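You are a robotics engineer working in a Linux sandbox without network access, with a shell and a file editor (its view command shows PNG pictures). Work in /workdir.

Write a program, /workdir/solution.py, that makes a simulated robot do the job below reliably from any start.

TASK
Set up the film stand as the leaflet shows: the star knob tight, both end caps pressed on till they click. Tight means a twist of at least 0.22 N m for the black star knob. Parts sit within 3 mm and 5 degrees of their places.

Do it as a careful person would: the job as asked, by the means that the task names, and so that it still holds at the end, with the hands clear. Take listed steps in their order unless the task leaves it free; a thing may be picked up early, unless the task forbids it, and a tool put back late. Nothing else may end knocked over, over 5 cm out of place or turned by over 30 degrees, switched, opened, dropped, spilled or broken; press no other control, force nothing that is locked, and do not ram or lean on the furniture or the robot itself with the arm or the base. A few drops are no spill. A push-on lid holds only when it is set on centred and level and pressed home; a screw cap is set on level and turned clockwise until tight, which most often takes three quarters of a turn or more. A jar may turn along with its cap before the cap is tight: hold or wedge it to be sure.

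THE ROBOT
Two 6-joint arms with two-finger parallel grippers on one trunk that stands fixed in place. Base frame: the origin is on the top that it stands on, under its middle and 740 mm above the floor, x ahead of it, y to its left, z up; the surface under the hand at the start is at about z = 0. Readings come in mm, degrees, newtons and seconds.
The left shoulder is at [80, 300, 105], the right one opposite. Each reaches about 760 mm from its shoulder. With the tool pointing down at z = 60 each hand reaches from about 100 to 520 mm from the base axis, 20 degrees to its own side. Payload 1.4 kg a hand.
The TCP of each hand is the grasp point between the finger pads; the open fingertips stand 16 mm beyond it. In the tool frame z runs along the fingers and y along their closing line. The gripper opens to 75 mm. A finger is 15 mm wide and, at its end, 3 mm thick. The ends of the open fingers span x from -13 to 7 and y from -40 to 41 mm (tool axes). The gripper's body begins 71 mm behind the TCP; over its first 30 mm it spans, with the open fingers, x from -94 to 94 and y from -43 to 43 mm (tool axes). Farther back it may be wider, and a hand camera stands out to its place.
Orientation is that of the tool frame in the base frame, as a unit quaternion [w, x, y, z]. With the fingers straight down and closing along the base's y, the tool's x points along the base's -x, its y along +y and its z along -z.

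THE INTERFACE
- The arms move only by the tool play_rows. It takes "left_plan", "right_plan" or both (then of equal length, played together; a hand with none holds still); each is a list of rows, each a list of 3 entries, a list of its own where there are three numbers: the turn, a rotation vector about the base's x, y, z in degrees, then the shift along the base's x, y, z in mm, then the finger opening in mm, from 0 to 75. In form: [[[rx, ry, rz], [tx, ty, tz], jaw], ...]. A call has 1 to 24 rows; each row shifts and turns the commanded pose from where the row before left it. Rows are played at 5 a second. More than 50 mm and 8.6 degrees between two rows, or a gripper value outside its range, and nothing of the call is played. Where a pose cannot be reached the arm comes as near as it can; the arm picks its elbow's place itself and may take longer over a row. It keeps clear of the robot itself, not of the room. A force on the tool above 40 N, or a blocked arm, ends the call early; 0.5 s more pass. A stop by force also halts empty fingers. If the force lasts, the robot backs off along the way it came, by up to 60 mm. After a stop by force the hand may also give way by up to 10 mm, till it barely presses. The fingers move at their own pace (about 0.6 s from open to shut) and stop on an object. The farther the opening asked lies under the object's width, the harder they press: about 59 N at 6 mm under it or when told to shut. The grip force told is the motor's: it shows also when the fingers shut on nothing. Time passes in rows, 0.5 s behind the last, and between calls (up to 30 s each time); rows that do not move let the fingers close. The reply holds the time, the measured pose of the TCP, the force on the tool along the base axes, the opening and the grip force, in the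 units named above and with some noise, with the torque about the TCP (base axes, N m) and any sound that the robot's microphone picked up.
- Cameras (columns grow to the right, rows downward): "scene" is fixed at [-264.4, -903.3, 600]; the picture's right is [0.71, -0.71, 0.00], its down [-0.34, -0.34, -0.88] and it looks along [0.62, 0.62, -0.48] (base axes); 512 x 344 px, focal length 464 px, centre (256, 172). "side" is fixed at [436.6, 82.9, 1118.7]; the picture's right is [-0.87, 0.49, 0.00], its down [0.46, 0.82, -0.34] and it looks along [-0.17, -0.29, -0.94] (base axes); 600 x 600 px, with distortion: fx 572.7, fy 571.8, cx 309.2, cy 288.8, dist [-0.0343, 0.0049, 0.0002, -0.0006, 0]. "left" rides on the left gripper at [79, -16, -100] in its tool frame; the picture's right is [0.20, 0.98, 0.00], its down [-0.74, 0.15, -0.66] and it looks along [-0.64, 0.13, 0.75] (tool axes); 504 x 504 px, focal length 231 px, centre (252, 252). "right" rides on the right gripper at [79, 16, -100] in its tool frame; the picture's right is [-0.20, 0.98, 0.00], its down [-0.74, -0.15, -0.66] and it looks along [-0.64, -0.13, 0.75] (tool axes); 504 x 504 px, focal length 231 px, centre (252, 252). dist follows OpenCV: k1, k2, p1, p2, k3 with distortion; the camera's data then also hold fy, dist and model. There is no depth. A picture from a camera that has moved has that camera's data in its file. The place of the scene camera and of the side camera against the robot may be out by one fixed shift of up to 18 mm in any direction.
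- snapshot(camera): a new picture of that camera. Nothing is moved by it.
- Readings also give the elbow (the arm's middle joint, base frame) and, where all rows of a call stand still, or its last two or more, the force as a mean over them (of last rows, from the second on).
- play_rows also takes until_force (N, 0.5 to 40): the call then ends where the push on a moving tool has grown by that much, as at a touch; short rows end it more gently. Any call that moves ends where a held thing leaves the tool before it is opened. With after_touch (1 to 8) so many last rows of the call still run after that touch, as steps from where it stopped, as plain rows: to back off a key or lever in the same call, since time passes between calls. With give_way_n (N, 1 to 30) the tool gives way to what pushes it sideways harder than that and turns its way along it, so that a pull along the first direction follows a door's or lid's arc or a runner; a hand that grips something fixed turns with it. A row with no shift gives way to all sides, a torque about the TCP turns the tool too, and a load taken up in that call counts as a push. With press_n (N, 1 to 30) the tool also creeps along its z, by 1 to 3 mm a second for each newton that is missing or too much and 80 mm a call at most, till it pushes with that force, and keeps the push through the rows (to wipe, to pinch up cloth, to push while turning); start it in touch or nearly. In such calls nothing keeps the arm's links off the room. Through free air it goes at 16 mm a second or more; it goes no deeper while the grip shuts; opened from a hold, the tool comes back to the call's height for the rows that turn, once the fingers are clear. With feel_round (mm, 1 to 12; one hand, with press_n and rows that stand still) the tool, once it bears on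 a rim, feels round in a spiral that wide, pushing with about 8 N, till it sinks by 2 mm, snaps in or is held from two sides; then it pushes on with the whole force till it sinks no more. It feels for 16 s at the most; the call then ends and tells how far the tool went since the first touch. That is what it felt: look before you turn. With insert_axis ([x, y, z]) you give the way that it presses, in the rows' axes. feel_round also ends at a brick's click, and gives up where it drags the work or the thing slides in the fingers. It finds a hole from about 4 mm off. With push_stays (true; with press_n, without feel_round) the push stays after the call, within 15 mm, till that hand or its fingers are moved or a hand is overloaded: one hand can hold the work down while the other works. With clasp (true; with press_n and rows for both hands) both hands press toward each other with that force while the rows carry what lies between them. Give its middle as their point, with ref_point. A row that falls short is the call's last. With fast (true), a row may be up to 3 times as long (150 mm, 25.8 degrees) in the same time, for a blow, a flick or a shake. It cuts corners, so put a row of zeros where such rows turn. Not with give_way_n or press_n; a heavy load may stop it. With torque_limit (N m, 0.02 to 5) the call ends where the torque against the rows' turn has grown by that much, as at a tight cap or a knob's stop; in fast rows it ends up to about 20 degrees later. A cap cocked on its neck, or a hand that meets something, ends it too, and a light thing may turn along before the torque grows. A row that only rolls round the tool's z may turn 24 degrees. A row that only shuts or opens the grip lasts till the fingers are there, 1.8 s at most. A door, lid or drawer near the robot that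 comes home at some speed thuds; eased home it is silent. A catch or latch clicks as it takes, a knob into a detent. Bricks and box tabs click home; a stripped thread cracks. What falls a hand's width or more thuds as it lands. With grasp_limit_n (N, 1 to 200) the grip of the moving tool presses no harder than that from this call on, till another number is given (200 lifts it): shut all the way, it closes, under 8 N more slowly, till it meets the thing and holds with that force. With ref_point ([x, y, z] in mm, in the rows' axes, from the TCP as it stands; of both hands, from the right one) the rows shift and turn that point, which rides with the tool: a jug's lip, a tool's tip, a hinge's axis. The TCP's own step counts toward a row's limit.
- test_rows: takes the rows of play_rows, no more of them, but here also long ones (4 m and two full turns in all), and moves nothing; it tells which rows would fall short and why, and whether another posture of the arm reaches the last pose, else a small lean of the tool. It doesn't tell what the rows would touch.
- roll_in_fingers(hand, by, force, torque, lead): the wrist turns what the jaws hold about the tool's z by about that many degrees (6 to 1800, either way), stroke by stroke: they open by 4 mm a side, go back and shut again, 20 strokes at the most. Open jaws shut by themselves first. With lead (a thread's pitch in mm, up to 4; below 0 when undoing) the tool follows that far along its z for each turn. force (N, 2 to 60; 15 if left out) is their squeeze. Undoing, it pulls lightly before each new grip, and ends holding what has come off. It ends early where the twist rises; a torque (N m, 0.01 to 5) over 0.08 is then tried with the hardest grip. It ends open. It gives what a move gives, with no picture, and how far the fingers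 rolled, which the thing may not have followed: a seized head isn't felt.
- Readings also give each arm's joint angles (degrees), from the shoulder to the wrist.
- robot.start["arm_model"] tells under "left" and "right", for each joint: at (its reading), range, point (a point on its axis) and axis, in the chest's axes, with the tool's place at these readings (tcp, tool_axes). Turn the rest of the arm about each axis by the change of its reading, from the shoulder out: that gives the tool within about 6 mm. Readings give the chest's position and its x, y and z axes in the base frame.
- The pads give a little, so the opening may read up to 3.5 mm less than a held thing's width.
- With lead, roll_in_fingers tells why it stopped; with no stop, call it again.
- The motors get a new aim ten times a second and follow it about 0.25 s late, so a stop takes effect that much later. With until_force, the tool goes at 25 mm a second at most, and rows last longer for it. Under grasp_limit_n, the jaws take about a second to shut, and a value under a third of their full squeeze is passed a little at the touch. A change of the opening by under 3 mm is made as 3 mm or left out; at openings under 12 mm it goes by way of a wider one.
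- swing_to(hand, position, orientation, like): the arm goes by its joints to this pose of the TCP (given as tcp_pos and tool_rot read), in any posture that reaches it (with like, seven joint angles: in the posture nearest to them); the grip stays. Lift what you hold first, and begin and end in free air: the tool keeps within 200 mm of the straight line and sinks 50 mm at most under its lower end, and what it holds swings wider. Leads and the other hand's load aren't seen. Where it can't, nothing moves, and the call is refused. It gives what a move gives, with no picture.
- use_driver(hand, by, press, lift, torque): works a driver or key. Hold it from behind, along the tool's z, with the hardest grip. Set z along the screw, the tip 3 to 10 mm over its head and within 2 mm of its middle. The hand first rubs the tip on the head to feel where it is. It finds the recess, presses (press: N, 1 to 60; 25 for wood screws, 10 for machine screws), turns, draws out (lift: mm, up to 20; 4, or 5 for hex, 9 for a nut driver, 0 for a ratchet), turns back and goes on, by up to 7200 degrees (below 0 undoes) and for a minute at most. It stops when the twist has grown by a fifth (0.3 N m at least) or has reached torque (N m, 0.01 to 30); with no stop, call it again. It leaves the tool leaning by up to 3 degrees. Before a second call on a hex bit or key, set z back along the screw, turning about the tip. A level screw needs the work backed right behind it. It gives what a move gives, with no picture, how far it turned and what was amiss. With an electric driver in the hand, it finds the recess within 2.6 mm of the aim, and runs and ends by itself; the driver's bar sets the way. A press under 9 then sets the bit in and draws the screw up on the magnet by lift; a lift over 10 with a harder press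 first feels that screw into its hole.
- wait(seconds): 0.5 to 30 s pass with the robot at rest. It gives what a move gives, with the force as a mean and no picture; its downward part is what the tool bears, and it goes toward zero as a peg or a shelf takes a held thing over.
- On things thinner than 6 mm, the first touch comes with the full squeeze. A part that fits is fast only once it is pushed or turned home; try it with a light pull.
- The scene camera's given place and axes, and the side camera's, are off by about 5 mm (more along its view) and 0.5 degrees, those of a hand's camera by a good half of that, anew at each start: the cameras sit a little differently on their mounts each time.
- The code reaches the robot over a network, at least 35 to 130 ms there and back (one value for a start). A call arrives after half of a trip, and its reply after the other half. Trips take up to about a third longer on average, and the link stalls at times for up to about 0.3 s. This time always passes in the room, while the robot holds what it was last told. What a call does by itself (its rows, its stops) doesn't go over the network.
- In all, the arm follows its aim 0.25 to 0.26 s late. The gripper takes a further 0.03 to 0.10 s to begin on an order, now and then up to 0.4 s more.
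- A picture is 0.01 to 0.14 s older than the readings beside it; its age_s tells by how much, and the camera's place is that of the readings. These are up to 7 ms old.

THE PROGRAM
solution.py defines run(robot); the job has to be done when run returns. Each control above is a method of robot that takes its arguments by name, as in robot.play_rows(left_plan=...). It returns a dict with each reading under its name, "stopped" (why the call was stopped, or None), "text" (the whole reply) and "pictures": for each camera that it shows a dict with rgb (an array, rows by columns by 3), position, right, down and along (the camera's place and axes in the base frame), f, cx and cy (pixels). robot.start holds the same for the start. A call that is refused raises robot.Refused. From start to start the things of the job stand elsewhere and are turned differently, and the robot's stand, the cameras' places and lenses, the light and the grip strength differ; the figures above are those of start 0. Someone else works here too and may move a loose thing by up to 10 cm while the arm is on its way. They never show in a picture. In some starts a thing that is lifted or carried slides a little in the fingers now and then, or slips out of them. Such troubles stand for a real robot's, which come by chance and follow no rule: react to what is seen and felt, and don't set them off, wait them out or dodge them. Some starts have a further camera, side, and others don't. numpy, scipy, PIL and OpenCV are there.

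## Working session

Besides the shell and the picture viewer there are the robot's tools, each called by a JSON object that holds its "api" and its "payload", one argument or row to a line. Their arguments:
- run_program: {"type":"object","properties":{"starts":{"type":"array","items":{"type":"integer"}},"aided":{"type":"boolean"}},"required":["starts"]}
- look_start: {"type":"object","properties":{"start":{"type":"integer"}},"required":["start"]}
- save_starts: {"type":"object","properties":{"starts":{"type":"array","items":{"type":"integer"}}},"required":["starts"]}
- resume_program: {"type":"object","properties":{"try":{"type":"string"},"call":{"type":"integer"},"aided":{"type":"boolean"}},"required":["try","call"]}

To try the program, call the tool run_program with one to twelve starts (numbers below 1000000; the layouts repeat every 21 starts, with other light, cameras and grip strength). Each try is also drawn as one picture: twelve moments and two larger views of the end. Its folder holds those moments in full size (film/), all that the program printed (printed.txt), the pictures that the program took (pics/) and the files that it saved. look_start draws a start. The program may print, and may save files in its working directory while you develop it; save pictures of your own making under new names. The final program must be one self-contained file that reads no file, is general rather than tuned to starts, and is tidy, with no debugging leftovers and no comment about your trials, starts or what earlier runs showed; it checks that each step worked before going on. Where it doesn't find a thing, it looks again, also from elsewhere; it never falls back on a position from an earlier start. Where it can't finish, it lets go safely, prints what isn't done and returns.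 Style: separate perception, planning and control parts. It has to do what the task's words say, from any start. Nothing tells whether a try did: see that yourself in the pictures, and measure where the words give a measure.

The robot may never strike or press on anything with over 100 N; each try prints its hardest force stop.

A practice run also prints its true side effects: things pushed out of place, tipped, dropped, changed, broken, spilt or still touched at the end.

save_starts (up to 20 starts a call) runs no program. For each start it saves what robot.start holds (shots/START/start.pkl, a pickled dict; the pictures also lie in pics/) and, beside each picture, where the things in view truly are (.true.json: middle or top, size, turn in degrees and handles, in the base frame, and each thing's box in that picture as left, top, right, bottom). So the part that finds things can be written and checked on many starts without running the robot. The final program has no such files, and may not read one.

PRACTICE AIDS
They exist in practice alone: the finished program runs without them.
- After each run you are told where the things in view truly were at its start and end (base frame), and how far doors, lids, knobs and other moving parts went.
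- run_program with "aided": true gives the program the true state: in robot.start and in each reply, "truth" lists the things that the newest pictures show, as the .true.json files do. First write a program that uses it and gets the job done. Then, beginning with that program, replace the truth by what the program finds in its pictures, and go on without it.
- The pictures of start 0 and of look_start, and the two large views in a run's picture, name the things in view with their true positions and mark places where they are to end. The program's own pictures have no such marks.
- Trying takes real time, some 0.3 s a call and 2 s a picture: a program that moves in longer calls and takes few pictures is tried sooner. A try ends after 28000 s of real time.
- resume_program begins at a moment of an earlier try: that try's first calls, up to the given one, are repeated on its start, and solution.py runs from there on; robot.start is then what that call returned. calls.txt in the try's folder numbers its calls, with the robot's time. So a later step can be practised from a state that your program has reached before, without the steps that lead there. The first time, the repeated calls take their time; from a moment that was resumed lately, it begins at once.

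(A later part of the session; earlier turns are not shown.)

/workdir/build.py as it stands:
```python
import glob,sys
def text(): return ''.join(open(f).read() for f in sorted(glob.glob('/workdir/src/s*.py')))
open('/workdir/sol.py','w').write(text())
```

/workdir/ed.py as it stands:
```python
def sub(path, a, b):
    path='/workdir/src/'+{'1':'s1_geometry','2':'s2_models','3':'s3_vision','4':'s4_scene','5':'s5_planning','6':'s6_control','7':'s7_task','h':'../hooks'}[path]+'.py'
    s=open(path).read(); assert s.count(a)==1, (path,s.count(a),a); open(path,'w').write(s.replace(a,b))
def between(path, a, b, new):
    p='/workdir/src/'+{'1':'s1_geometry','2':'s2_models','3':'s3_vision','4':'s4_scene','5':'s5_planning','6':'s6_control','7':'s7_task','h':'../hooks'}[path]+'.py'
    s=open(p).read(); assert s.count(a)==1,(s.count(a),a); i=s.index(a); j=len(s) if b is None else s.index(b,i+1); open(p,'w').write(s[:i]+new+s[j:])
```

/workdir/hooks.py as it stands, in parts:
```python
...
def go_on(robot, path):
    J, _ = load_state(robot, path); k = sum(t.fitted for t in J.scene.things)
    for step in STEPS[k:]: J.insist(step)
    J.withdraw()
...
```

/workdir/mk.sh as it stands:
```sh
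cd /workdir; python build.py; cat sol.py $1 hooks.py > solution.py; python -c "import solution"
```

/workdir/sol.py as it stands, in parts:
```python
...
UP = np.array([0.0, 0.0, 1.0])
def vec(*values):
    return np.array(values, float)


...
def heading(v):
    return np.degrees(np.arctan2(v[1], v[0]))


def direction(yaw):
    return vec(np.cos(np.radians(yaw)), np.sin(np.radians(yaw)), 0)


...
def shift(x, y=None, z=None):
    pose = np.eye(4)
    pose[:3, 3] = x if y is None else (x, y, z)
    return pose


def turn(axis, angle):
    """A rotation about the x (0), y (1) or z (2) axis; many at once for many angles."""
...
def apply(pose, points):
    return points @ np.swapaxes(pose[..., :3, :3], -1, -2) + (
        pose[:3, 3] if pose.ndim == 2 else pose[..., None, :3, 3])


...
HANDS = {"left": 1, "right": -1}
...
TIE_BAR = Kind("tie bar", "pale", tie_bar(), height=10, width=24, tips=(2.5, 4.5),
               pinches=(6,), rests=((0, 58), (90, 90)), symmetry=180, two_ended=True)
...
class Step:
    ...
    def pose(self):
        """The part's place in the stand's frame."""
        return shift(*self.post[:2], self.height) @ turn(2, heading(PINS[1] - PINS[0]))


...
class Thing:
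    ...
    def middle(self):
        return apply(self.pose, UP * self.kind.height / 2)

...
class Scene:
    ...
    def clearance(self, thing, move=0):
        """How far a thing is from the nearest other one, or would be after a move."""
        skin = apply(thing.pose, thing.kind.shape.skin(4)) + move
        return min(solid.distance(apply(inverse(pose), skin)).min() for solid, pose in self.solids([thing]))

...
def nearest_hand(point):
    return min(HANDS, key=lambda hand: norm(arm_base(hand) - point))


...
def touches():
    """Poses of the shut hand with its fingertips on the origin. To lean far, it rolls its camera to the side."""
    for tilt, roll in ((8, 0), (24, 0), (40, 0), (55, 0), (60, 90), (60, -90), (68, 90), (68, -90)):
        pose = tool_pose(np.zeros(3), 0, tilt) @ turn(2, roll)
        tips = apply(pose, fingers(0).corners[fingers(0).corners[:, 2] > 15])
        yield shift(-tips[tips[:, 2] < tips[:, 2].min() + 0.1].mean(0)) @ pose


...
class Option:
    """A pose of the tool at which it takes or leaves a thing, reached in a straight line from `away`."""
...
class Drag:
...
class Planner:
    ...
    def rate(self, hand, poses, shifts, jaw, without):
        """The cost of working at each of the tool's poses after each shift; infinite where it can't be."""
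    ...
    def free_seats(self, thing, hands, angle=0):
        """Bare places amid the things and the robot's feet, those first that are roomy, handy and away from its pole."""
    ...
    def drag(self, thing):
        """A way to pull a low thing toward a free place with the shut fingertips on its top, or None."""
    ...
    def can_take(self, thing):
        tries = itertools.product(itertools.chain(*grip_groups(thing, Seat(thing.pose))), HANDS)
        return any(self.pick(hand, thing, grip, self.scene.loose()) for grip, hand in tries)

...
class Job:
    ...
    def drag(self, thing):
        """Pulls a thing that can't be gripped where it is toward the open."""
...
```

```bash
cd /workdir; python - <<'E'
from ed import *
between('5','    def drag(self, thing):','    def can_take(','''    def drag(self, thing):
        """A way to pull a low thing toward a free place with the shut fingertips on its top, or None.

        A thing that can roll is touched behind its top: the fingertips come down behind it and push it along.
        """
        def room(move):
            return self.scene.clearance(thing, move + 3 * UP)

        top = vec(*thing.middle[:2], apply(thing.pose, thing.kind.shape.corners)[:, 2].max())
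        height, rolls = top[2] - thing.bottom, 45 < thing.angle < 135 and thing.kind is not TIE_BAR
        stops = itertools.islice(self.free_seats(thing, [nearest_hand(thing.place)]), 30)
        moves = [direction(heading(stop.pose[:3, 3] - top)) * self.DRAG for stop in stops if height < 58]
        moves = [move for move in moves if min(room(move * k / 5) for k in range(1, 6)) > min(room(0), 2.5) - 0.5]
        for move, touch in itertools.product(sorted(moves, key=lambda move: -min(room(move), 30)), touches()):
            poses = shift(top - rolls * 0.4 * height * move / self.DRAG) @ turn(2, np.arange(0, 360, 15)) @ touch
            shifts = [35 * UP + move / 2, 3 * UP, 3 * UP + move / 2, (3 - rolls * height) * UP + move]
            costs = np.array([self.rate(hand, poses, shifts, 0, [thing]).max(0) for hand in HANDS])
            side, best = np.unravel_index(costs.argmin(), costs.shape)
            if np.isfinite(costs).any():
                return Drag(list(HANDS)[side], Option(costs.min(), poses[best], shifts[0]), move)
        return None

''')
E
cat > x3.py <<'E'

def run(robot):
    go_on(robot, '/workdir/runs/051_start303/state401.pkl')
E
bash mk.sh x3.py
```

```text
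(no output)
```

{"api": "resume_program", "payload": {
  "try": "051_start303",
  "call": 401
}}

```text
start 303: the program ran to its end; ended at 979 s after 87 calls; force stops 0; side effects: none; picture: runs/052_start303/film.png
truly, at the start (base frame, mm): cork brake disc middle [307.0, 352.0, 5.0], turned -75.0 degrees; red core plug middle [533.0, 378.0, 15.0], turned 163.0 degrees; black film roll middle [189.0, 223.0, 30.0], turned -35.0 degrees; yellow core plug middle [653.0, 429.0, 15.0], turned 151.0 degrees; steel pressure ring middle [388.0, 308.0, 5.0], turned 59.0 degrees; white guide roller middle [221.0, 81.0, 38.0], turned -36.0 degrees; white guide roller middle [61.0, 171.0, 48.0], turned 85.0 degrees; tie bar middle [30.0, 143.0, 5.0], turned -135.0 degrees; black star knob middle [84.0, -78.0, 12.0], turned 113.0 degrees; green end cap middle [178.0, 34.0, 8.0], turned -158.0 degrees; green end cap middle [238.0, -130.0, 8.0], turned 179.0 degrees; roller holder middle [202.0, -39.0, 20.0], turned -135.0 degrees; leaflet middle [527.0, -28.0, 133.0], turned -134.0 degrees
truly, at the end (base frame, mm): cork brake disc middle [368.0, 198.0, 17.0], turned -105.0 degrees; red core plug middle [367.0, 198.0, 37.0], turned 135.0 degrees; black film roll middle [367.0, 198.0, 62.0], turned -68.0 degrees; yellow core plug middle [367.0, 199.0, 87.0], turned 179.0 degrees; steel pressure ring middle [367.0, 198.0, 107.0], turned 8.0 degrees; white guide roller middle [293.0, 152.0, 50.0], turned -1.0 degrees; white guide roller middle [290.0, 91.0, 50.0], turned 109.0 degrees; tie bar middle [292.0, 122.0, 92.0], turned -93.0 degrees; black star knob middle [368.0, 198.0, 124.0], turned -104.0 degrees; green end cap middle [290.0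, 92.0, 106.0], turned 21.0 degrees; green end cap middle [293.0, 152.0, 106.0], turned 106.0 degrees; roller holder middle [202.0, -39.0, 20.0], turned -135.0 degrees; leaflet middle [527.0, -28.0, 133.0], turned -134.0 degrees
Setback: the green end cap is not where it was.
```

```bash
cd /workdir; cut -c1-200 runs/052_start303/log.txt | head -50
```

```text
[401 0s] PLAN None
[401 0s] PLAN None
[401 0s] PLAN drag green end cap [327.  57.   8.] ('left', array([ 27., -42.,   0.]), 8)
[403 780s] obs green end cap s1.00 sh0.95 [334.2  54.5   6.7] [334.2  54.5   6.8]
[404 781s] grip 0.0
[407 786s]    l 8 [0 0 0] {'press_n': 5} [327.9, 65.2, 31.1] F [1.2, 0.4, 6.5] M [0.02, 0.04, 0.01] w 0.0 []
[408 789s]    l 14 [ 26.7 -42.2   0.3] {'press_n': 5} [354.9, 21.0, 23.8] F [0.1, 0.8, 1.5] M [0.04, 0.04, -0.07] w 0.0 []
[411 791s] obs green end cap None [361.3  10.2   6.8]
[411 791s] LOSE green end cap [361.31  10.16   6.79]
[411 791s] SETBACK the green end cap is not where it was
[413 795s]    l 4 [ 0.2  0.5 40. ] {'until_force': 15} [357.0, 21.9, 113.2] F [-3.2, 2.5, -0.9] M [-0.03, -0.02, 0.0] w 15.0 []
[413 795s] STATE recovered
[416 802s] look right [54. -0. 80. 76.  0. 59.]
[416 802s] parts 12 [] | green end cap [323.  47.   8.] a90 q0.86 
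[416 802s] STATE inspect
[418 808s] look right [ 45.  19.  98.  43.   4. -92.]
[421 816s] look right [58. 37. 59. 83.  2. 94.]
[421 816s] parts 12 [] | green end cap [322.  46.   8.] a90 q0.92  | again
[421 816s] STATE inspected
[421 816s] PLAN green end cap [329.25  43.56   8.  ] left tilt 6 cost 7.6 lift 30/30 back 0 skew 0.0 from 90deg/tool 6 PARK [344.44  14.24   8.  ] at 90deg
[424 854s] obs green end cap s1.00 sh1.00 [328.   45.8   7.1] [328.   45.8   7.2]
[426 856s] obs green end cap s1.00 sh1.00 [329.3  45.8   6.7] [328.8  45.8   6.7]
[427 858s]    l 5 [  1.4   0.3 -19.2] {'until_force': 12} [324.3, 47.6, 20.9] F [0.1, 0.0, 1.3] M [0.01, 0.0, 0.05] w 33.0 []
[428 859s] grip 14.7
[430 860s] load green end cap s1.00 sh0.38 shift [-1.6  0.6 -0.1 -0.  -0.7  0.1] at [ 83.34 -82.02  55.11]
[430 860s] STATE taken green end cap
[432 865s] load green end cap s1.00 sh0.40 shift [-1.8  0.5  0.1 -0.  -1.1  0.1] at [115.15 -94.4   39.51]
[434 867s]    l 4 [  0.2  -0.4 -10.8] {'until_force': 8} [351.2, 18.2, 20.1] F [-0.4, 0.0, 1.0] M [0.02, 0.03, 0.02] w 14.7 []
[436 870s] STATE inspect
[439 879s] look right [ 40.  16. 101.  43.   4. -93.]
[442 888s] look right [ 54.  17. 101.  42.  -0.  94.]
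[442 888s] parts 12 [] | green end cap [352.  19.   8.] a90 q0.96  | again
[442 888s] STATE inspected
[442 888s] PLAN green end cap [355.9  25.8   8. ] right tilt 32 cost 8.0 lift 30/30 back 0 skew 0.0 from 90deg/tool 46 PARK [ 228.44 -160.58    1.56] at 12deg
[444 904s] obs green end cap s1.00 sh1.00 [358.6  29.1   7.9] [358.6  29.1   7.9]
[446 906s] obs green end cap s1.00 sh1.00 [358.4  29.3   8.3] [358.5  29.2   8.1]
[447 908s]    r 5 [  0.1   0.2 -18.8] {'until_force': 12} [348.8, 13.9, 17.0] F [-0.9, -1.5, 3.9] M [-0.06, 0.09, -0.01] w 32.8 []
[448 909s] grip 14.7
[450 910s] load green end cap s0.87 sh0.55 shift [-0.9 -0.2 -0.7 -0.1  0.7 -0.1] at [115.1  -72.28  57.57]
[450 910s] STATE taken green end cap
[453 918s] load green end cap s0.96 sh0.53 shift [-0.8 -0.3 -1.  -0.   0.1 -0.1] at [ 161.48 -300.15   32.48]
[455 920s]    r 4 [ 0.7 -0.3 -9. ] {'until_force': 8} [233.0, -162.6, 21.6] F [-1.1, -3.1, 2.9] M [-0.08, -0.02, -0.03] w 14.7 []
[457 923s] STATE inspect
[460 930s] look left [-63.  30.  82.  49.  -3.  94.]
[463 939s] look right [ 50. -11. 127.  65.   2.  89.]
[463 939s] parts 12 [] | green end cap [ 231. -160.    8.] a0 q0.97  | again
[463 939s] STATE inspected
[463 939s] PLAN green end cap [ 231.03 -160.42    0.  ] right tilt 16 cost 2.7 lift 21/21 back 0 skew 0 from 0deg/tool 16
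[465 948s] obs green end cap s1.00 sh1.00 [ 233.7 -161.2   -0.5] [ 233.7 -161.2   -0.5]
[467 949s] obs green end cap s0.98 sh1.00 [ 234.3 -161.1   -0.6] [ 234.1 -161.2   -0.7]
```

```bash
cd /workdir; python - <<'E'
from ed import *
between('5','    def drag(self, thing):','    def can_take(','''    def drag(self, thing):
        """A way to pull a low thing toward a free place with the shut fingertips on its top, or None.

        A thing that would roll out from under them is pushed from behind instead.
        """
        def room(move):
            return self.scene.clearance(thing, move + 3 * UP)

        corners = apply(thing.pose, thing.kind.shape.corners)
        top, rolls = vec(*thing.middle[:2], corners[:, 2].max()), 45 < thing.angle < 135 and thing.kind is not TIE_BAR
        stops = itertools.islice(self.free_seats(thing, [nearest_hand(thing.place)]), 30)
        moves = [direction(heading(stop.pose[:3, 3] - top)) * self.DRAG for stop in stops if np.ptp(corners[:, 2]) < 58]
        moves = [move for move in moves if min(room(move * k / 5) for k in range(1, 6)) > min(room(0), 2.5) - 0.5]
        for move, touch in itertools.product(sorted(moves, key=lambda move: -min(room(move), 30)), touches()):
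            ahead, low = move / self.DRAG, UP * (15 - top[2] if rolls else 3)
            poses = shift(top - rolls * (((top - corners) @ ahead).max() + 7) * ahead) @ turn(2, np.arange(0, 360, 15))
            shifts = [35 * UP + move / 2, low, low + move / 2, low + move]
            costs = np.array([self.rate(hand, poses @ touch, shifts, 0, [thing]).max(0) for hand in HANDS])
            side, best = np.unravel_index(costs.argmin(), costs.shape)
            if np.isfinite(costs).any():
                return Drag(list(HANDS)[side], Option(costs.min(), poses[best] @ touch, shifts[0]), move)
        return None

''')
E
bash mk.sh x3.py
```

```text
(no output)
```

{"api": "resume_program", "payload": {
  "try": "051_start303",
  "call": 401
}}

```text
start 303: the program ran to its end; ended at 1473 s after 357 calls; force stops 0; side effects: film cap0 is still touched; picture: runs/053_start303/film.png
truly, at the start (base frame, mm): cork brake disc middle [307.0, 352.0, 5.0], turned -75.0 degrees; red core plug middle [533.0, 378.0, 15.0], turned 163.0 degrees; black film roll middle [189.0, 223.0, 30.0], turned -35.0 degrees; yellow core plug middle [653.0, 429.0, 15.0], turned 151.0 degrees; steel pressure ring middle [388.0, 308.0, 5.0], turned 59.0 degrees; white guide roller middle [221.0, 81.0, 38.0], turned -36.0 degrees; white guide roller middle [61.0, 171.0, 48.0], turned 85.0 degrees; tie bar middle [30.0, 143.0, 5.0], turned -135.0 degrees; black star knob middle [84.0, -78.0, 12.0], turned 113.0 degrees; green end cap middle [178.0, 34.0, 8.0], turned -158.0 degrees; green end cap middle [238.0, -130.0, 8.0], turned 179.0 degrees; roller holder middle [202.0, -39.0, 20.0], turned -135.0 degrees; leaflet middle [527.0, -28.0, 133.0], turned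 -134.0 degrees
truly, at the end (base frame, mm): cork brake disc middle [368.0, 198.0, 17.0], turned -105.0 degrees; red core plug middle [367.0, 198.0, 37.0], turned 135.0 degrees; black film roll middle [367.0, 198.0, 62.0], turned -68.0 degrees; yellow core plug middle [367.0, 199.0, 87.0], turned 179.0 degrees; steel pressure ring middle [367.0, 198.0, 107.0], turned 8.0 degrees; white guide roller middle [293.0, 152.0, 50.0], turned -1.0 degrees; white guide roller middle [290.0, 91.0, 50.0], turned 109.0 degrees; tie bar middle [291.0, 122.0, 92.0], turned -93.0 degrees; black star knob middle [368.0, 198.0, 124.0], turned -104.0 degrees; green end cap middle [305.0, 86.0, 122.0], turned -138.0 degrees; green end cap middle [293.0, 152.0, 106.0], turned 106.0 degrees; roller holder middle [202.0, -39.0, 20.0], turned -135.0 degrees; leaflet middle [527.0, -28.0, 133.0], turned -134.0 degrees
Setback: the green end cap is not where it was.
Setback: the green end cap slipped out of the fingers.
Setback: the green end cap does not go on its post.
Setback: the green end cap does not go on its post.
Setback: the green end cap does not go on its post.
Setback: the green end cap does not go on its post.
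Setback: the green end cap does not go on its post.
Setback: the green end cap does not go on its post.
Setback: the green end cap does not go on its post.
Setback: the green end cap does not go on its post.
lution.py", line 2293, in insist
    raise Stuck(f"the {step.kind.name} could not be fitted")
<run_path>.Stuck: the green end cap could not be fitted
```

```bash
cd /workdir; cut -c1-200 runs/053_start303/log.txt | head -24
```

```text
[401 0s] PLAN None
[401 0s] PLAN None
[401 0s] PLAN drag green end cap [327.  57.   8.] ('left', array([ 27., -42.,   0.]), 8)
[403 780s] obs green end cap s0.97 sh0.81 [334.1  55.2   7.1] [334.1  55.2   7.1]
[404 781s] grip 0.0
[407 786s]    l 8 [0 0 0] {'press_n': 5} [320.7, 71.5, 29.4] F [-0.6, 0.7, 3.8] M [-0.03, 0.01, -0.02] w 0.0 []
[408 789s]    l 14 [ 26.7 -42.2   0.3] {'press_n': 5} [349.9, 32.7, 21.1] F [-0.6, 1.2, 1.0] M [0.03, -0.02, -0.02] w 0.0 []
[411 791s] obs green end cap None [363.7  15.4   7.1]
[411 791s] LOSE green end cap [363.66  15.37   7.14]
[411 791s] SETBACK the green end cap is not where it was
[413 795s]    l 4 [ 0.2  0.5 40. ] {'until_force': 15} [351.0, 31.3, 109.4] F [-2.5, 1.6, 0.0] M [-0.02, -0.01, 0.04] w 15.0 []
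[413 795s] STATE recovered
[416 802s] look right [54.  0. 80. 76. -0. 60.]
[416 802s] parts 12 [] | green end cap [304. -15.   8.] a90 q0.92 
[416 802s] STATE inspect
[418 809s] look right [ 41.   6. 114.  41.   5. -91.]
[421 817s] look right [54. 29. 80. 71.  3. 55.]
[421 817s] parts 12 [] | green end cap [305. -16.   8.] a90 q0.86  | again
[421 817s] STATE inspected
[421 817s] PLAN green end cap [296.85 -14.04   8.  ] right tilt 18 cost 3.0 lift 30/30 back 0 skew 0.0 from 90deg/tool 18 PARK [ 311.26 -267.9     8.  ] at 90deg
[423 852s] obs green end cap s0.78 sh1.00 [298.6 -15.4   7.1] [298.6 -15.4   7.2]
[425 853s] obs green end cap s0.82 sh1.00 [299.8 -16.    6.9] [299.4 -15.6   6.8]
[426 855s]    r 5 [  0.5  -0.9 -19.3] {'until_force': 12} [301.7, -18.3, 17.9] F [0.1, -0.1, 0.7] M [0.03, 0.05, 0.03] w 32.8 []
[427 856s] grip 14.7
```

```bash
cd /workdir; cut -c1-210 runs/053_start303/log.txt | sed -n 24,150p
```

```text
[427 856s] grip 14.7
[429 858s] load green end cap s0.81 sh0.53 shift [-3.6 -0.6 -3.5  0.  -0.1  0. ] at [ 106.3  -144.73   58.44]
[429 858s] STATE taken green end cap
[431 865s] load green end cap s0.76 sh0.54 shift [-3.6 -0.6 -3.5  0.   0.4 -0. ] at [ 282.13 -318.52   45.22]
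[433 868s] ODD r 4 [-0.5  0.5 -9. ] {'until_force': 8} [304.7, -258.5, 16.5] F [-0.1, -0.3, 1.9] M [0.07, -0.04, -0.01] w 14.7 ["stopped in row 4 (right hand): the force on the tool changed by as much as was as
[435 870s] STATE inspect
[437 875s] look right [ -4. -22. 139.  44.   6. -87.]
[440 884s] look right [ 22. -20. 137.  44.  -3.  88.]
[440 884s] parts 12 [] | green end cap [ 304. -260.    8.] a90 q0.93  | again
[440 884s] STATE inspected
[440 884s] PLAN green end cap [ 296.49 -261.1     8.  ] right tilt 18 cost 2.4 lift 30/30 back 0 skew 0.0 from 90deg/tool 18 PARK [ 311.26 -267.9     8.  ] at 90deg
[442 903s] obs green end cap s0.76 sh1.00 [ 298.7 -260.8    7.7] [ 298.7 -260.8    7.7]
[444 905s] obs green end cap s0.78 sh1.00 [ 299.2 -260.2    7.3] [ 299.2 -260.5    7.4]
[445 906s]    r 5 [  0.2  -0.5 -18.5] {'until_force': 12} [301.5, -257.9, 16.1] F [-2.7, -0.8, 7.8] M [0.09, 0.04, 0.0] w 32.6 []
[446 908s] grip 14.7
[448 909s] load green end cap s0.76 sh0.63 shift [-0.8 -0.5 -0.6  0.   1.1 -0. ] at [ 278.85 -318.02   56.63]
[448 909s] STATE taken green end cap
[450 910s] load green end cap s0.96 sh0.71 shift [ 0.3 -0.2 -3.4  0.1  7.   0.3] at [ 279.79 -319.66   42.23]
[452 913s] ODD r 4 [ -0.4   0.5 -11.1] {'until_force': 8} [303.9, -258.4, 16.6] F [-1.1, -1.1, 2.4] M [0.05, -0.01, 0.0] w 14.7 ["stopped in row 4 (right hand): the force on the tool changed by as much as was a
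[454 916s] STATE inspect
[456 921s] look right [ -4. -22. 139.  44.   6. -87.]
[459 930s] look right [ 22. -22. 138.  45.  -3.  88.]
[459 930s] parts 12 [] | green end cap [ 305. -259.    8.] a90 q0.93  | again
[459 930s] STATE inspected
[459 930s] PLAN green end cap [ 313.13 -257.54    8.  ] right tilt 36 cost 8.6 lift 30/30 back 0 skew 0.0 from 90deg/tool 42 PARK [ 330.36 -241.62    1.56] at 12deg
[461 943s] obs green end cap s1.00 sh1.00 [ 316.6 -257.6    8.9] [ 316.6 -257.6    8.8]
[463 944s] obs green end cap s0.96 sh1.00 [ 315.7 -258.3    9.4] [ 315.7 -258.     9.2]
[464 946s]    r 5 [ -1.1   0.1 -17.3] {'until_force': 12} [300.5, -258.6, 15.6] F [-3.1, 0.2, 8.4] M [0.06, 0.06, 0.04] w 32.6 []
[465 948s] grip 14.7
[466 949s] ODD r 5 [ 0.7  0.  49.7] {} [302.2, -256.8, 64.4] F [0.1, 0.0, -1.4] M [-0.01, 0.0, 0.02] w 0.0 ['stopped in row 5 (right hand): the held thing left the tool; the commanded pose is now the measured o
[467 950s] SETBACK the green end cap slipped out of the fingers
[467 950s] LOSE green end cap [ 302.78 -258.67   68.12]
[469 954s]    r 4 [ 0.4 -0.  39.9] {'until_force': 15} [303.3, -257.0, 104.0] F [0.1, -0.4, -1.0] M [0.0, -0.02, -0.02] w 15.0 []
[469 954s] STATE recovered
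[472 960s] look left [-72.  18.  62.  69.   0. -60.]
[472 960s] parts 12 [] | green end cap [ 313. -265.    8.] a0 q0.65 
[472 960s] STATE inspect
[475 969s] look right [ -5. -21. 138.  44.   6. -87.]
[478 978s] look right [ 21. -20. 137.  45.  -3.  88.]
[478 978s] parts 12 [] | green end cap [ 313. -263.    8.] a0 q0.96  | again
[478 978s] STATE inspected
[478 978s] PLAN green end cap [ 312.75 -263.03    0.  ] right tilt 16 cost 2.7 lift 21/21 back 0 skew 0 from 0deg/tool 16
[480 988s] obs green end cap s1.00 sh1.00 [ 315.3 -262.8   -0.1] [ 315.3 -262.8   -0.1]
[482 989s] obs green end cap s1.00 sh1.00 [ 315.6 -261.9   -0.2] [ 315.5 -262.3   -0.2]
[483 991s]    r 5 [  0.5   0.5 -18.1] {'until_force': 12} [312.0, -260.8, 18.9] F [0.4, 0.1, 0.9] M [-0.02, 0.02, 0.04] w 33.0 []
[484 992s] grip 14.7
[486 994s] load green end cap s1.00 sh0.46 shift [-0.3 -0.4 -0.5 -0.  -0.  -0. ] at [ 291.41 -307.77   49.22]
[486 994s] STATE taken green end cap
[488 999s] load green end cap s1.00 sh0.45 shift [-0.5 -0.4 -0.3 -0.  -0.  -0. ] at [ 111.5  -100.81  155.6 ]
[490 1001s] load green end cap s0.83 sh0.46 shift [-0.4 -0.3 -0.5 -0.  -0.1 -0. ] at [ 20.35 -76.28 118.2 ]
[490 1001s] obs film stand s0.96 sh0.47 [329.5 161.   -0.1] [328.4 161.7   0.1]
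[490 1001s] load green end cap s0.83 sh0.47 shift [-0.1 -0.   0.  -0.  -0.2  0. ] at [ 19.78 -76.18 118.23]
[492 1002s] load green end cap s0.76 sh0.49 shift [-0.1 -0.   0.  -0.  -0.2  0. ] at [ 20.84 -74.39 115.02]
[492 1002s] obs film stand s0.96 sh0.47 [329.6 160.9  -0.1] [328.4 161.6   0.1]
[492 1002s] load green end cap s0.76 sh0.49 shift [-0.1  0.   0.  -0.  -0.2  0. ] at [ 20.38 -74.31 115.  ]
[495 1006s]    r 6 [ 0.8  0.9 -8. ] {'until_force': 8} [290.4, 89.4, 128.6] F [-2.3, -3.9, 2.6] M [-0.03, -0.01, -0.01] w 14.7 []
[495 1006s] sunk 2.1 [-0.14 -0.53]
[499 1011s] ODD r 7 [ -0.1   0.1 -11.1] {'until_force': 8} [292.5, 91.8, 130.3] F [-3.2, -3.9, -1.1] M [0.01, 0.01, 0.07] w 14.7 ["stopped in row 4 (right hand): the force on the tool changed by as much as was 
[499 1011s] sunk -1.6 [0.34 0.12]
[501 1012s] load green end cap s0.83 sh0.47 shift [ 0.   0.  -0.1  0.  -0.2  0. ] at [ 20.86 -71.47 112.09]
[501 1012s] obs film stand s0.96 sh0.48 [328.9 160.7  -0.3] [328.4 161.4   0.1]
[501 1012s] load green end cap s0.83 sh0.47 shift [ 0.   0.  -0.1  0.  -0.2 -0. ] at [ 20.58 -71.44 112.27]
[504 1015s] ODD r 8 [ -0.5  -0.5 -12.3] {'until_force': 8} [290.2, 89.8, 130.2] F [-1.7, -1.9, -0.9] M [0.03, -0.02, 0.0] w 14.7 ["stopped in row 4 (right hand): the force on the tool changed by as much as was 
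[504 1015s] sunk 0.1 [-0.17  0.07]
[505 1033s] ODD r 8 [0 0 0] {'press_n': 5, 'feel_round': 5} [295.7, 90.5, 129.2] F [-0.6, 3.5, 7.0] M [-0.02, 0.05, -0.01] w 14.7 ['the right tool went since the first touch: [3.1, 2.0, -0.1]']
[505 1033s] sunk 1.3 [0. 0.]
[506 1034s] SETBACK the green end cap does not go on its post
[507 1036s]    r 8 [ 0.4  0.1 20.2] {'until_force': 15} [305.6, 87.5, 154.8] F [-1.8, -2.0, -1.2] M [0.03, 0.01, -0.05] w 14.7 []
[508 1036s] load green end cap s0.92 sh0.49 shift [-0.   0.   0.2  0.  -0.1  0. ] at [ 33.59 -65.61 132.14]
[510 1042s] load green end cap s1.00 sh0.43 shift [-0.3 -0.1  0.1 -0.  -0.1  0. ] at [ 118.1  -113.4    31.52]
[512 1045s]    r 4 [-0.3 -0.7 -9.7] {'until_force': 8} [327.4, -2.9, 20.1] F [-0.7, -1.9, 2.3] M [0.0, -0.02, -0.02] w 14.7 []
[514 1048s] STATE recovered
[514 1048s] PLAN green end cap [330.12   0.17   0.  ] right tilt 16 cost 2.7 lift 21/21 back 0 skew 0 from 0deg/tool 16
[516 1053s] obs green end cap s0.97 sh1.00 [330.3  -0.9  -0.5] [330.3  -0.9  -0.4]
[518 1054s] obs green end cap s0.87 sh1.00 [330.9  -1.   -0.6] [330.7  -0.9  -0.6]
[519 1056s]    r 6 [ -0.8  -0.1 -20.4] {'until_force': 12} [327.8, -3.5, 19.1] F [0.1, -0.2, 0.3] M [-0.02, 0.04, -0.03] w 32.6 []
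[520 1058s] grip 14.7
[522 1059s] load green end cap s1.00 sh0.42 shift [-1.2 -0.3 -0.9 -0.   0.  -0. ] at [ 116.02 -113.62   47.65]
[522 1059s] STATE taken green end cap
[524 1061s] load green end cap s1.00 sh0.42 shift [-1.2 -0.3 -0.9 -0.   0.1 -0. ] at [ 116.53 -113.43  129.64]
[526 1064s] load green end cap s1.00 sh0.40 shift [-0.7 -0.1 -1.6 -0.  -0.1 -0. ] at [ 20.63 -74.59 124.  ]
[526 1064s] obs film stand s0.95 sh0.50 [327.5 161.7  -0. ] [328.4 161.5   0.1]
[526 1064s] load green end cap s1.00 sh0.40 shift [ 0.1  0.  -0.2 -0.  -0.2  0. ] at [ 20.76 -74.73 124.27]
[528 1065s] load green end cap s1.00 sh0.40 shift [-0.4 -0.2  0.4 -0.   0.  -0. ] at [ 18.5  -76.27 113.36]
[528 1065s] obs film stand s0.97 sh0.47 [327.8 162.1   0.6] [328.4 161.5   0.1]
[528 1065s] load green end cap s1.00 sh0.42 shift [-0.2 -0.   0.3 -0.  -0.  -0. ] at [ 18.59 -76.01 113.08]
[531 1069s] ODD r 7 [  0.7   0.3 -10.4] {'until_force': 8} [289.2, 92.0, 126.8] F [0.1, -0.2, 2.2] M [-0.02, 0.02, 0.01] w 14.7 ["stopped in row 5 (right hand): the force on the tool changed by as much as was a
[531 1069s] sunk 1.0 [0.03 0.8 ]
[535 1073s] ODD r 7 [ -0.3   0.7 -11.4] {'until_force': 8} [290.2, 91.4, 127.8] F [-1.9, -3.0, -1.5] M [0.0, -0.04, 0.02] w 14.7 ["stopped in row 4 (right hand): the force on the tool changed by as much as was 
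[535 1073s] sunk -1.0 [ 0.26 -0.65]
[537 1074s] load green end cap s0.90 sh0.40 shift [ 0.   0.  -0.1 -0.  -0.1  0. ] at [ 18.13 -72.89 114.37]
[537 1074s] obs film stand s0.95 sh0.49 [327.8 161.8  -0. ] [328.4 161.5   0.1]
[537 1074s] load green end cap s0.90 sh0.40 shift [ 0.   0.  -0.  -0.  -0.1  0. ] at [ 18.18 -72.94 114.49]
[540 1078s] ODD r 7 [ -0.6   0.3 -10. ] {'until_force': 8} [289.5, 90.0, 127.3] F [-1.2, -2.7, -1.7] M [0.0, 0.0, 0.01] w 14.7 ["stopped in row 3 (right hand): the force on the tool changed by as much as was as
[540 1078s] sunk -0.2 [ 0.15 -1.26]
[541 1095s] ODD r 8 [0 0 0] {'press_n': 5, 'feel_round': 5} [295.9, 91.3, 126.2] F [-0.2, 4.8, 8.6] M [-0.05, 0.1, -0.04] w 14.7 ['the right tool went since the first touch: [4.4, 1.9, 0.0]']
[541 1095s] sunk 1.0 [0. 0.]
[542 1096s] SETBACK the green end cap does not go on its post
[543 1099s]    r 11 [ 0.4  0.  26.2] {'until_force': 15} [303.2, 90.3, 158.8] F [-1.8, -3.8, -2.6] M [0.02, 0.05, 0.0] w 14.7 []
[544 1099s] load green end cap s0.87 sh0.44 shift [ 0.1  0.2  0.1  0.  -0.1  0. ] at [ 29.68 -66.37 139.55]
[546 1106s] load green end cap s1.00 sh0.42 shift [-0.2 -0.2  0.3 -0.   0.2 -0. ] at [ 116.35 -113.73   30.71]
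[548 1108s]    r 4 [-0.6  0.6 -9.7] {'until_force': 8} [327.8, -2.4, 17.7] F [1.6, 0.8, 5.7] M [-0.05, 0.02, 0.0] w 14.7 []
[550 1111s] STATE recovered
[550 1111s] PLAN green end cap [330.18  -0.08   0.  ] right tilt 16 cost 2.7 lift 21/21 back 0 skew 0 from 0deg/tool 16
[552 1116s] obs green end cap s1.00 sh1.00 [329.3   0.5  -0.1] [329.3   0.4  -0.1]
[554 1118s] obs green end cap s0.94 sh1.00 [329.5   0.5  -0.1] [329.4   0.5  -0.1]
[555 1120s]    r 6 [  0.4   0.6 -20.4] {'until_force': 12} [326.9, -3.9, 20.9] F [0.5, -0.1, 0.8] M [-0.06, 0.01, -0.02] w 32.6 []
[556 1121s] grip 14.6
[558 1122s] load green end cap s1.00 sh0.43 shift [ 0.2 -0.3  0.5 -0.   0.1 -0. ] at [ 116.16 -112.71   46.48]
[558 1122s] STATE taken green end cap
[560 1125s] load green end cap s1.00 sh0.43 shift [ 0.1 -0.3  0.5 -0.   0.1 -0. ] at [ 114.92 -112.36  130.84]
[562 1127s] load green end cap s0.95 sh0.43 shift [ 0.3 -0.2  0.2 -0.  -0.  -0. ] at [ 19.39 -74.64 119.76]
[562 1127s] obs film stand s0.96 sh0.50 [328.1 161.5   0. ] [328.4 161.5   0.1]
[562 1127s] load green end cap s0.95 sh0.43 shift [-0.1 -0.   0.1 -0.  -0.   0. ] at [ 19.43 -74.51 119.7 ]
[564 1128s] load green end cap s0.95 sh0.43 shift [ 0.  -0.  -0.  -0.  -0.1  0. ] at [ 20.16 -75.11 112.41]
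[564 1128s] obs film stand s0.98 sh0.47 [328.9 161.7   0.5] [328.4 161.5   0.1]
[564 1128s] load green end cap s0.95 sh0.43 shift [-0.  -0.  -0.  -0.  -0.1  0. ] at [ 20.13 -75.13 112.37]
[567 1132s] ODD r 6 [ 0.1  0.5 -8.4] {'until_force': 8} [288.3, 90.1, 129.7] F [-2.0, -3.7, -1.5] M [0.0, 0.0, 0.03] w 14.7 ["stopped in row 6 (right hand): the force on the tool changed by as much as was asked
[567 1132s] sunk 0.6 [-0.97  0.51]
[571 1137s] ODD r 7 [  0.3   0.  -10. ] {'until_force': 8} [289.4, 90.4, 129.3] F [-2.9, -3.8, -1.6] M [0.0, 0.0, -0.02] w 14.7 ["stopped in row 6 (right hand): the force on the tool changed by as much as was a
[571 1137s] sunk 0.4 [-0.31  0.33]
[573 1138s] load green end cap s0.95 sh0.43 shift [-0.3 -0.   0.4 -0.   0.   0. ] at [ 20.4  -72.58 114.44]
[573 1138s] obs film stand s0.96 sh0.48 [328.9 161.   -0.1] [328.4 161.5   0.1]
[573 1138s] load green end cap s0.90 sh0.41 shift [-0.1 -0.   0.1 -0.  -0.1  0. ] at [ 20.33 -72.45 114.38]
[576 1142s] ODD r 7 [ -0.7   0.6 -10.3] {'until_force': 8} [288.7, 89.9, 129.9] F [-3.2, -3.8, -2.7] M [-0.01, -0.02, -0.02] w 14.7 ["stopped in row 5 (right hand): the force on the tool changed by as much as w
[576 1142s] sunk 0.2 [-0.3   1.24]
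[577 1159s] ODD r 8 [0 0 0] {'press_n': 5, 'feel_round': 5} [295.2, 89.6, 128.9] F [0.4, 4.7, 6.6] M [0.0, 0.08, -0.04] w 14.7 ['the right tool went since the first touch: [3.4, 1.2, 0.0]']
```

View /workdir/runs/053_start303/film.png

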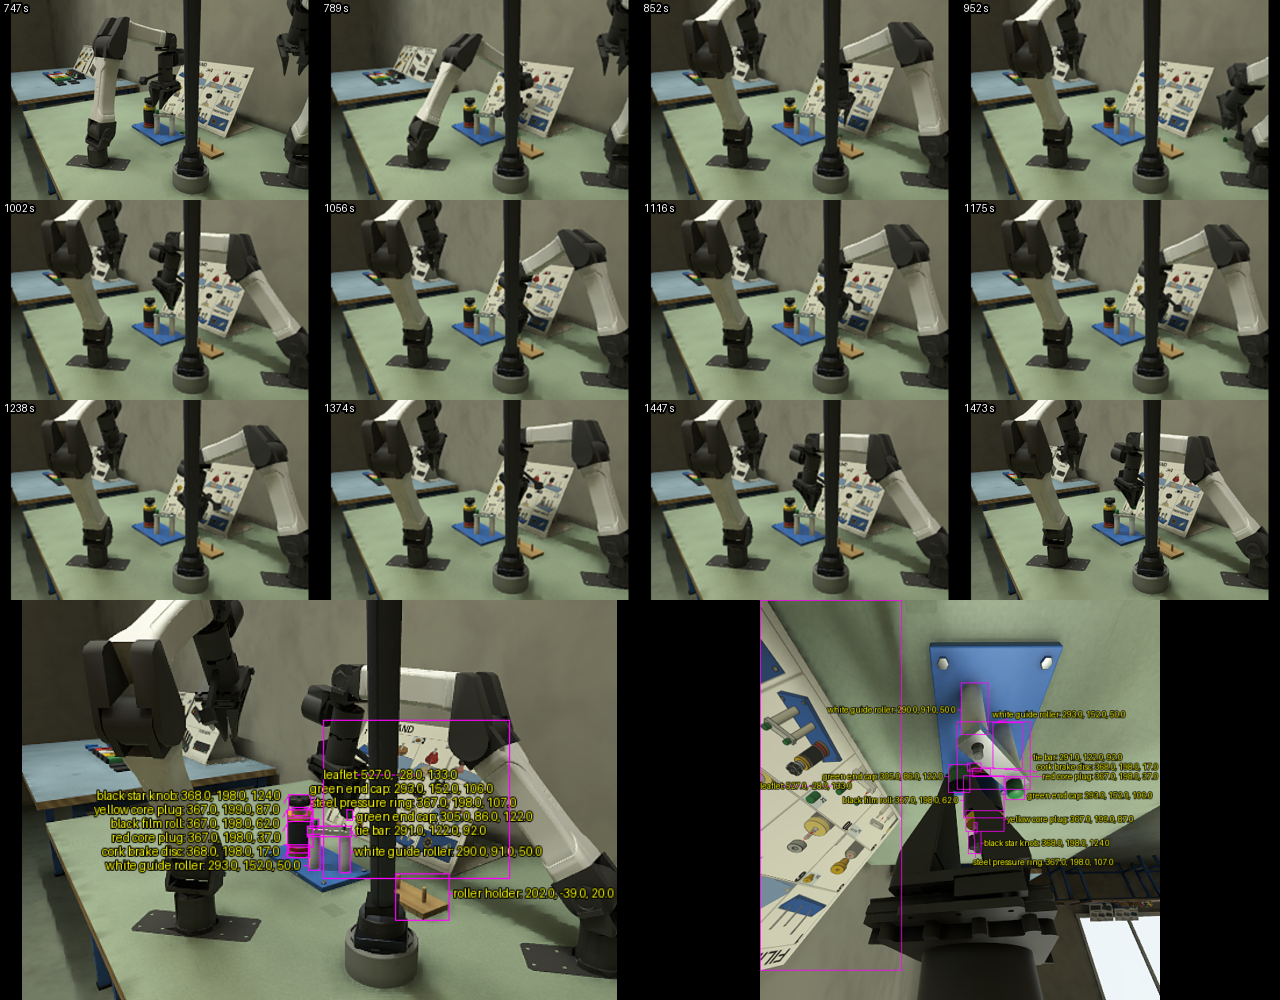

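```bash
cd /workdir; cat pv.py | head -40; python -W ignore pv.py 053_start303 330 444o 463o 478f 482o 486l 490l 518o 528l
```

```text
# python pv.py RUN size n[tagletter][w] ...   (w = whole picture)
from off import *
KN={k.name:k for k in LOOSE_KINDS+(STAND,)}
def dpic(d): return Picture(d['hand'],dict(rgb=cv2.imdecode(d['jpg'],1),f=d['f'],cx=d['c'][0]+.5,cy=d['c'][1]+.5),d['joints'],d['jaw'])
def dview(d):
    p=dpic(d); tool=d['camera']@inverse(CAMERA_MOUNT[d['hand']])
    return View(p,d['camera'],vec(.155,.02),[(fingers(round(d['jaw'])),tool,1.5),(palm(round(d['jaw'])),tool,2)])
if __name__=='__main__':
    ims=[]; size=int(sys.argv[2]); last=None
    for a in sys.argv[3:]:
        run=sys.argv[1]
        if ':' in a: run,a=a.split(':')
        if run!=last: P=pics(run); last=run
        w=a.endswith('w'); a=a.rstrip('w')
        ds=[d for d in P if a in (f"{d['n']}",f"{d['n']}{d['tag'][0]}")]
        for d in ds[-1:]:
            im=draw(dview(d),[(KN[d['kind']].shape,d['pose'])],size=size,whole=w,pad=25); cv2.putText(im,f"{d['n']}",(2,12),0,.45,(0,0,255),1); ims.append(im)
    cv2.imwrite('view/a.png',mont(ims,max(1,1500//size)))
```

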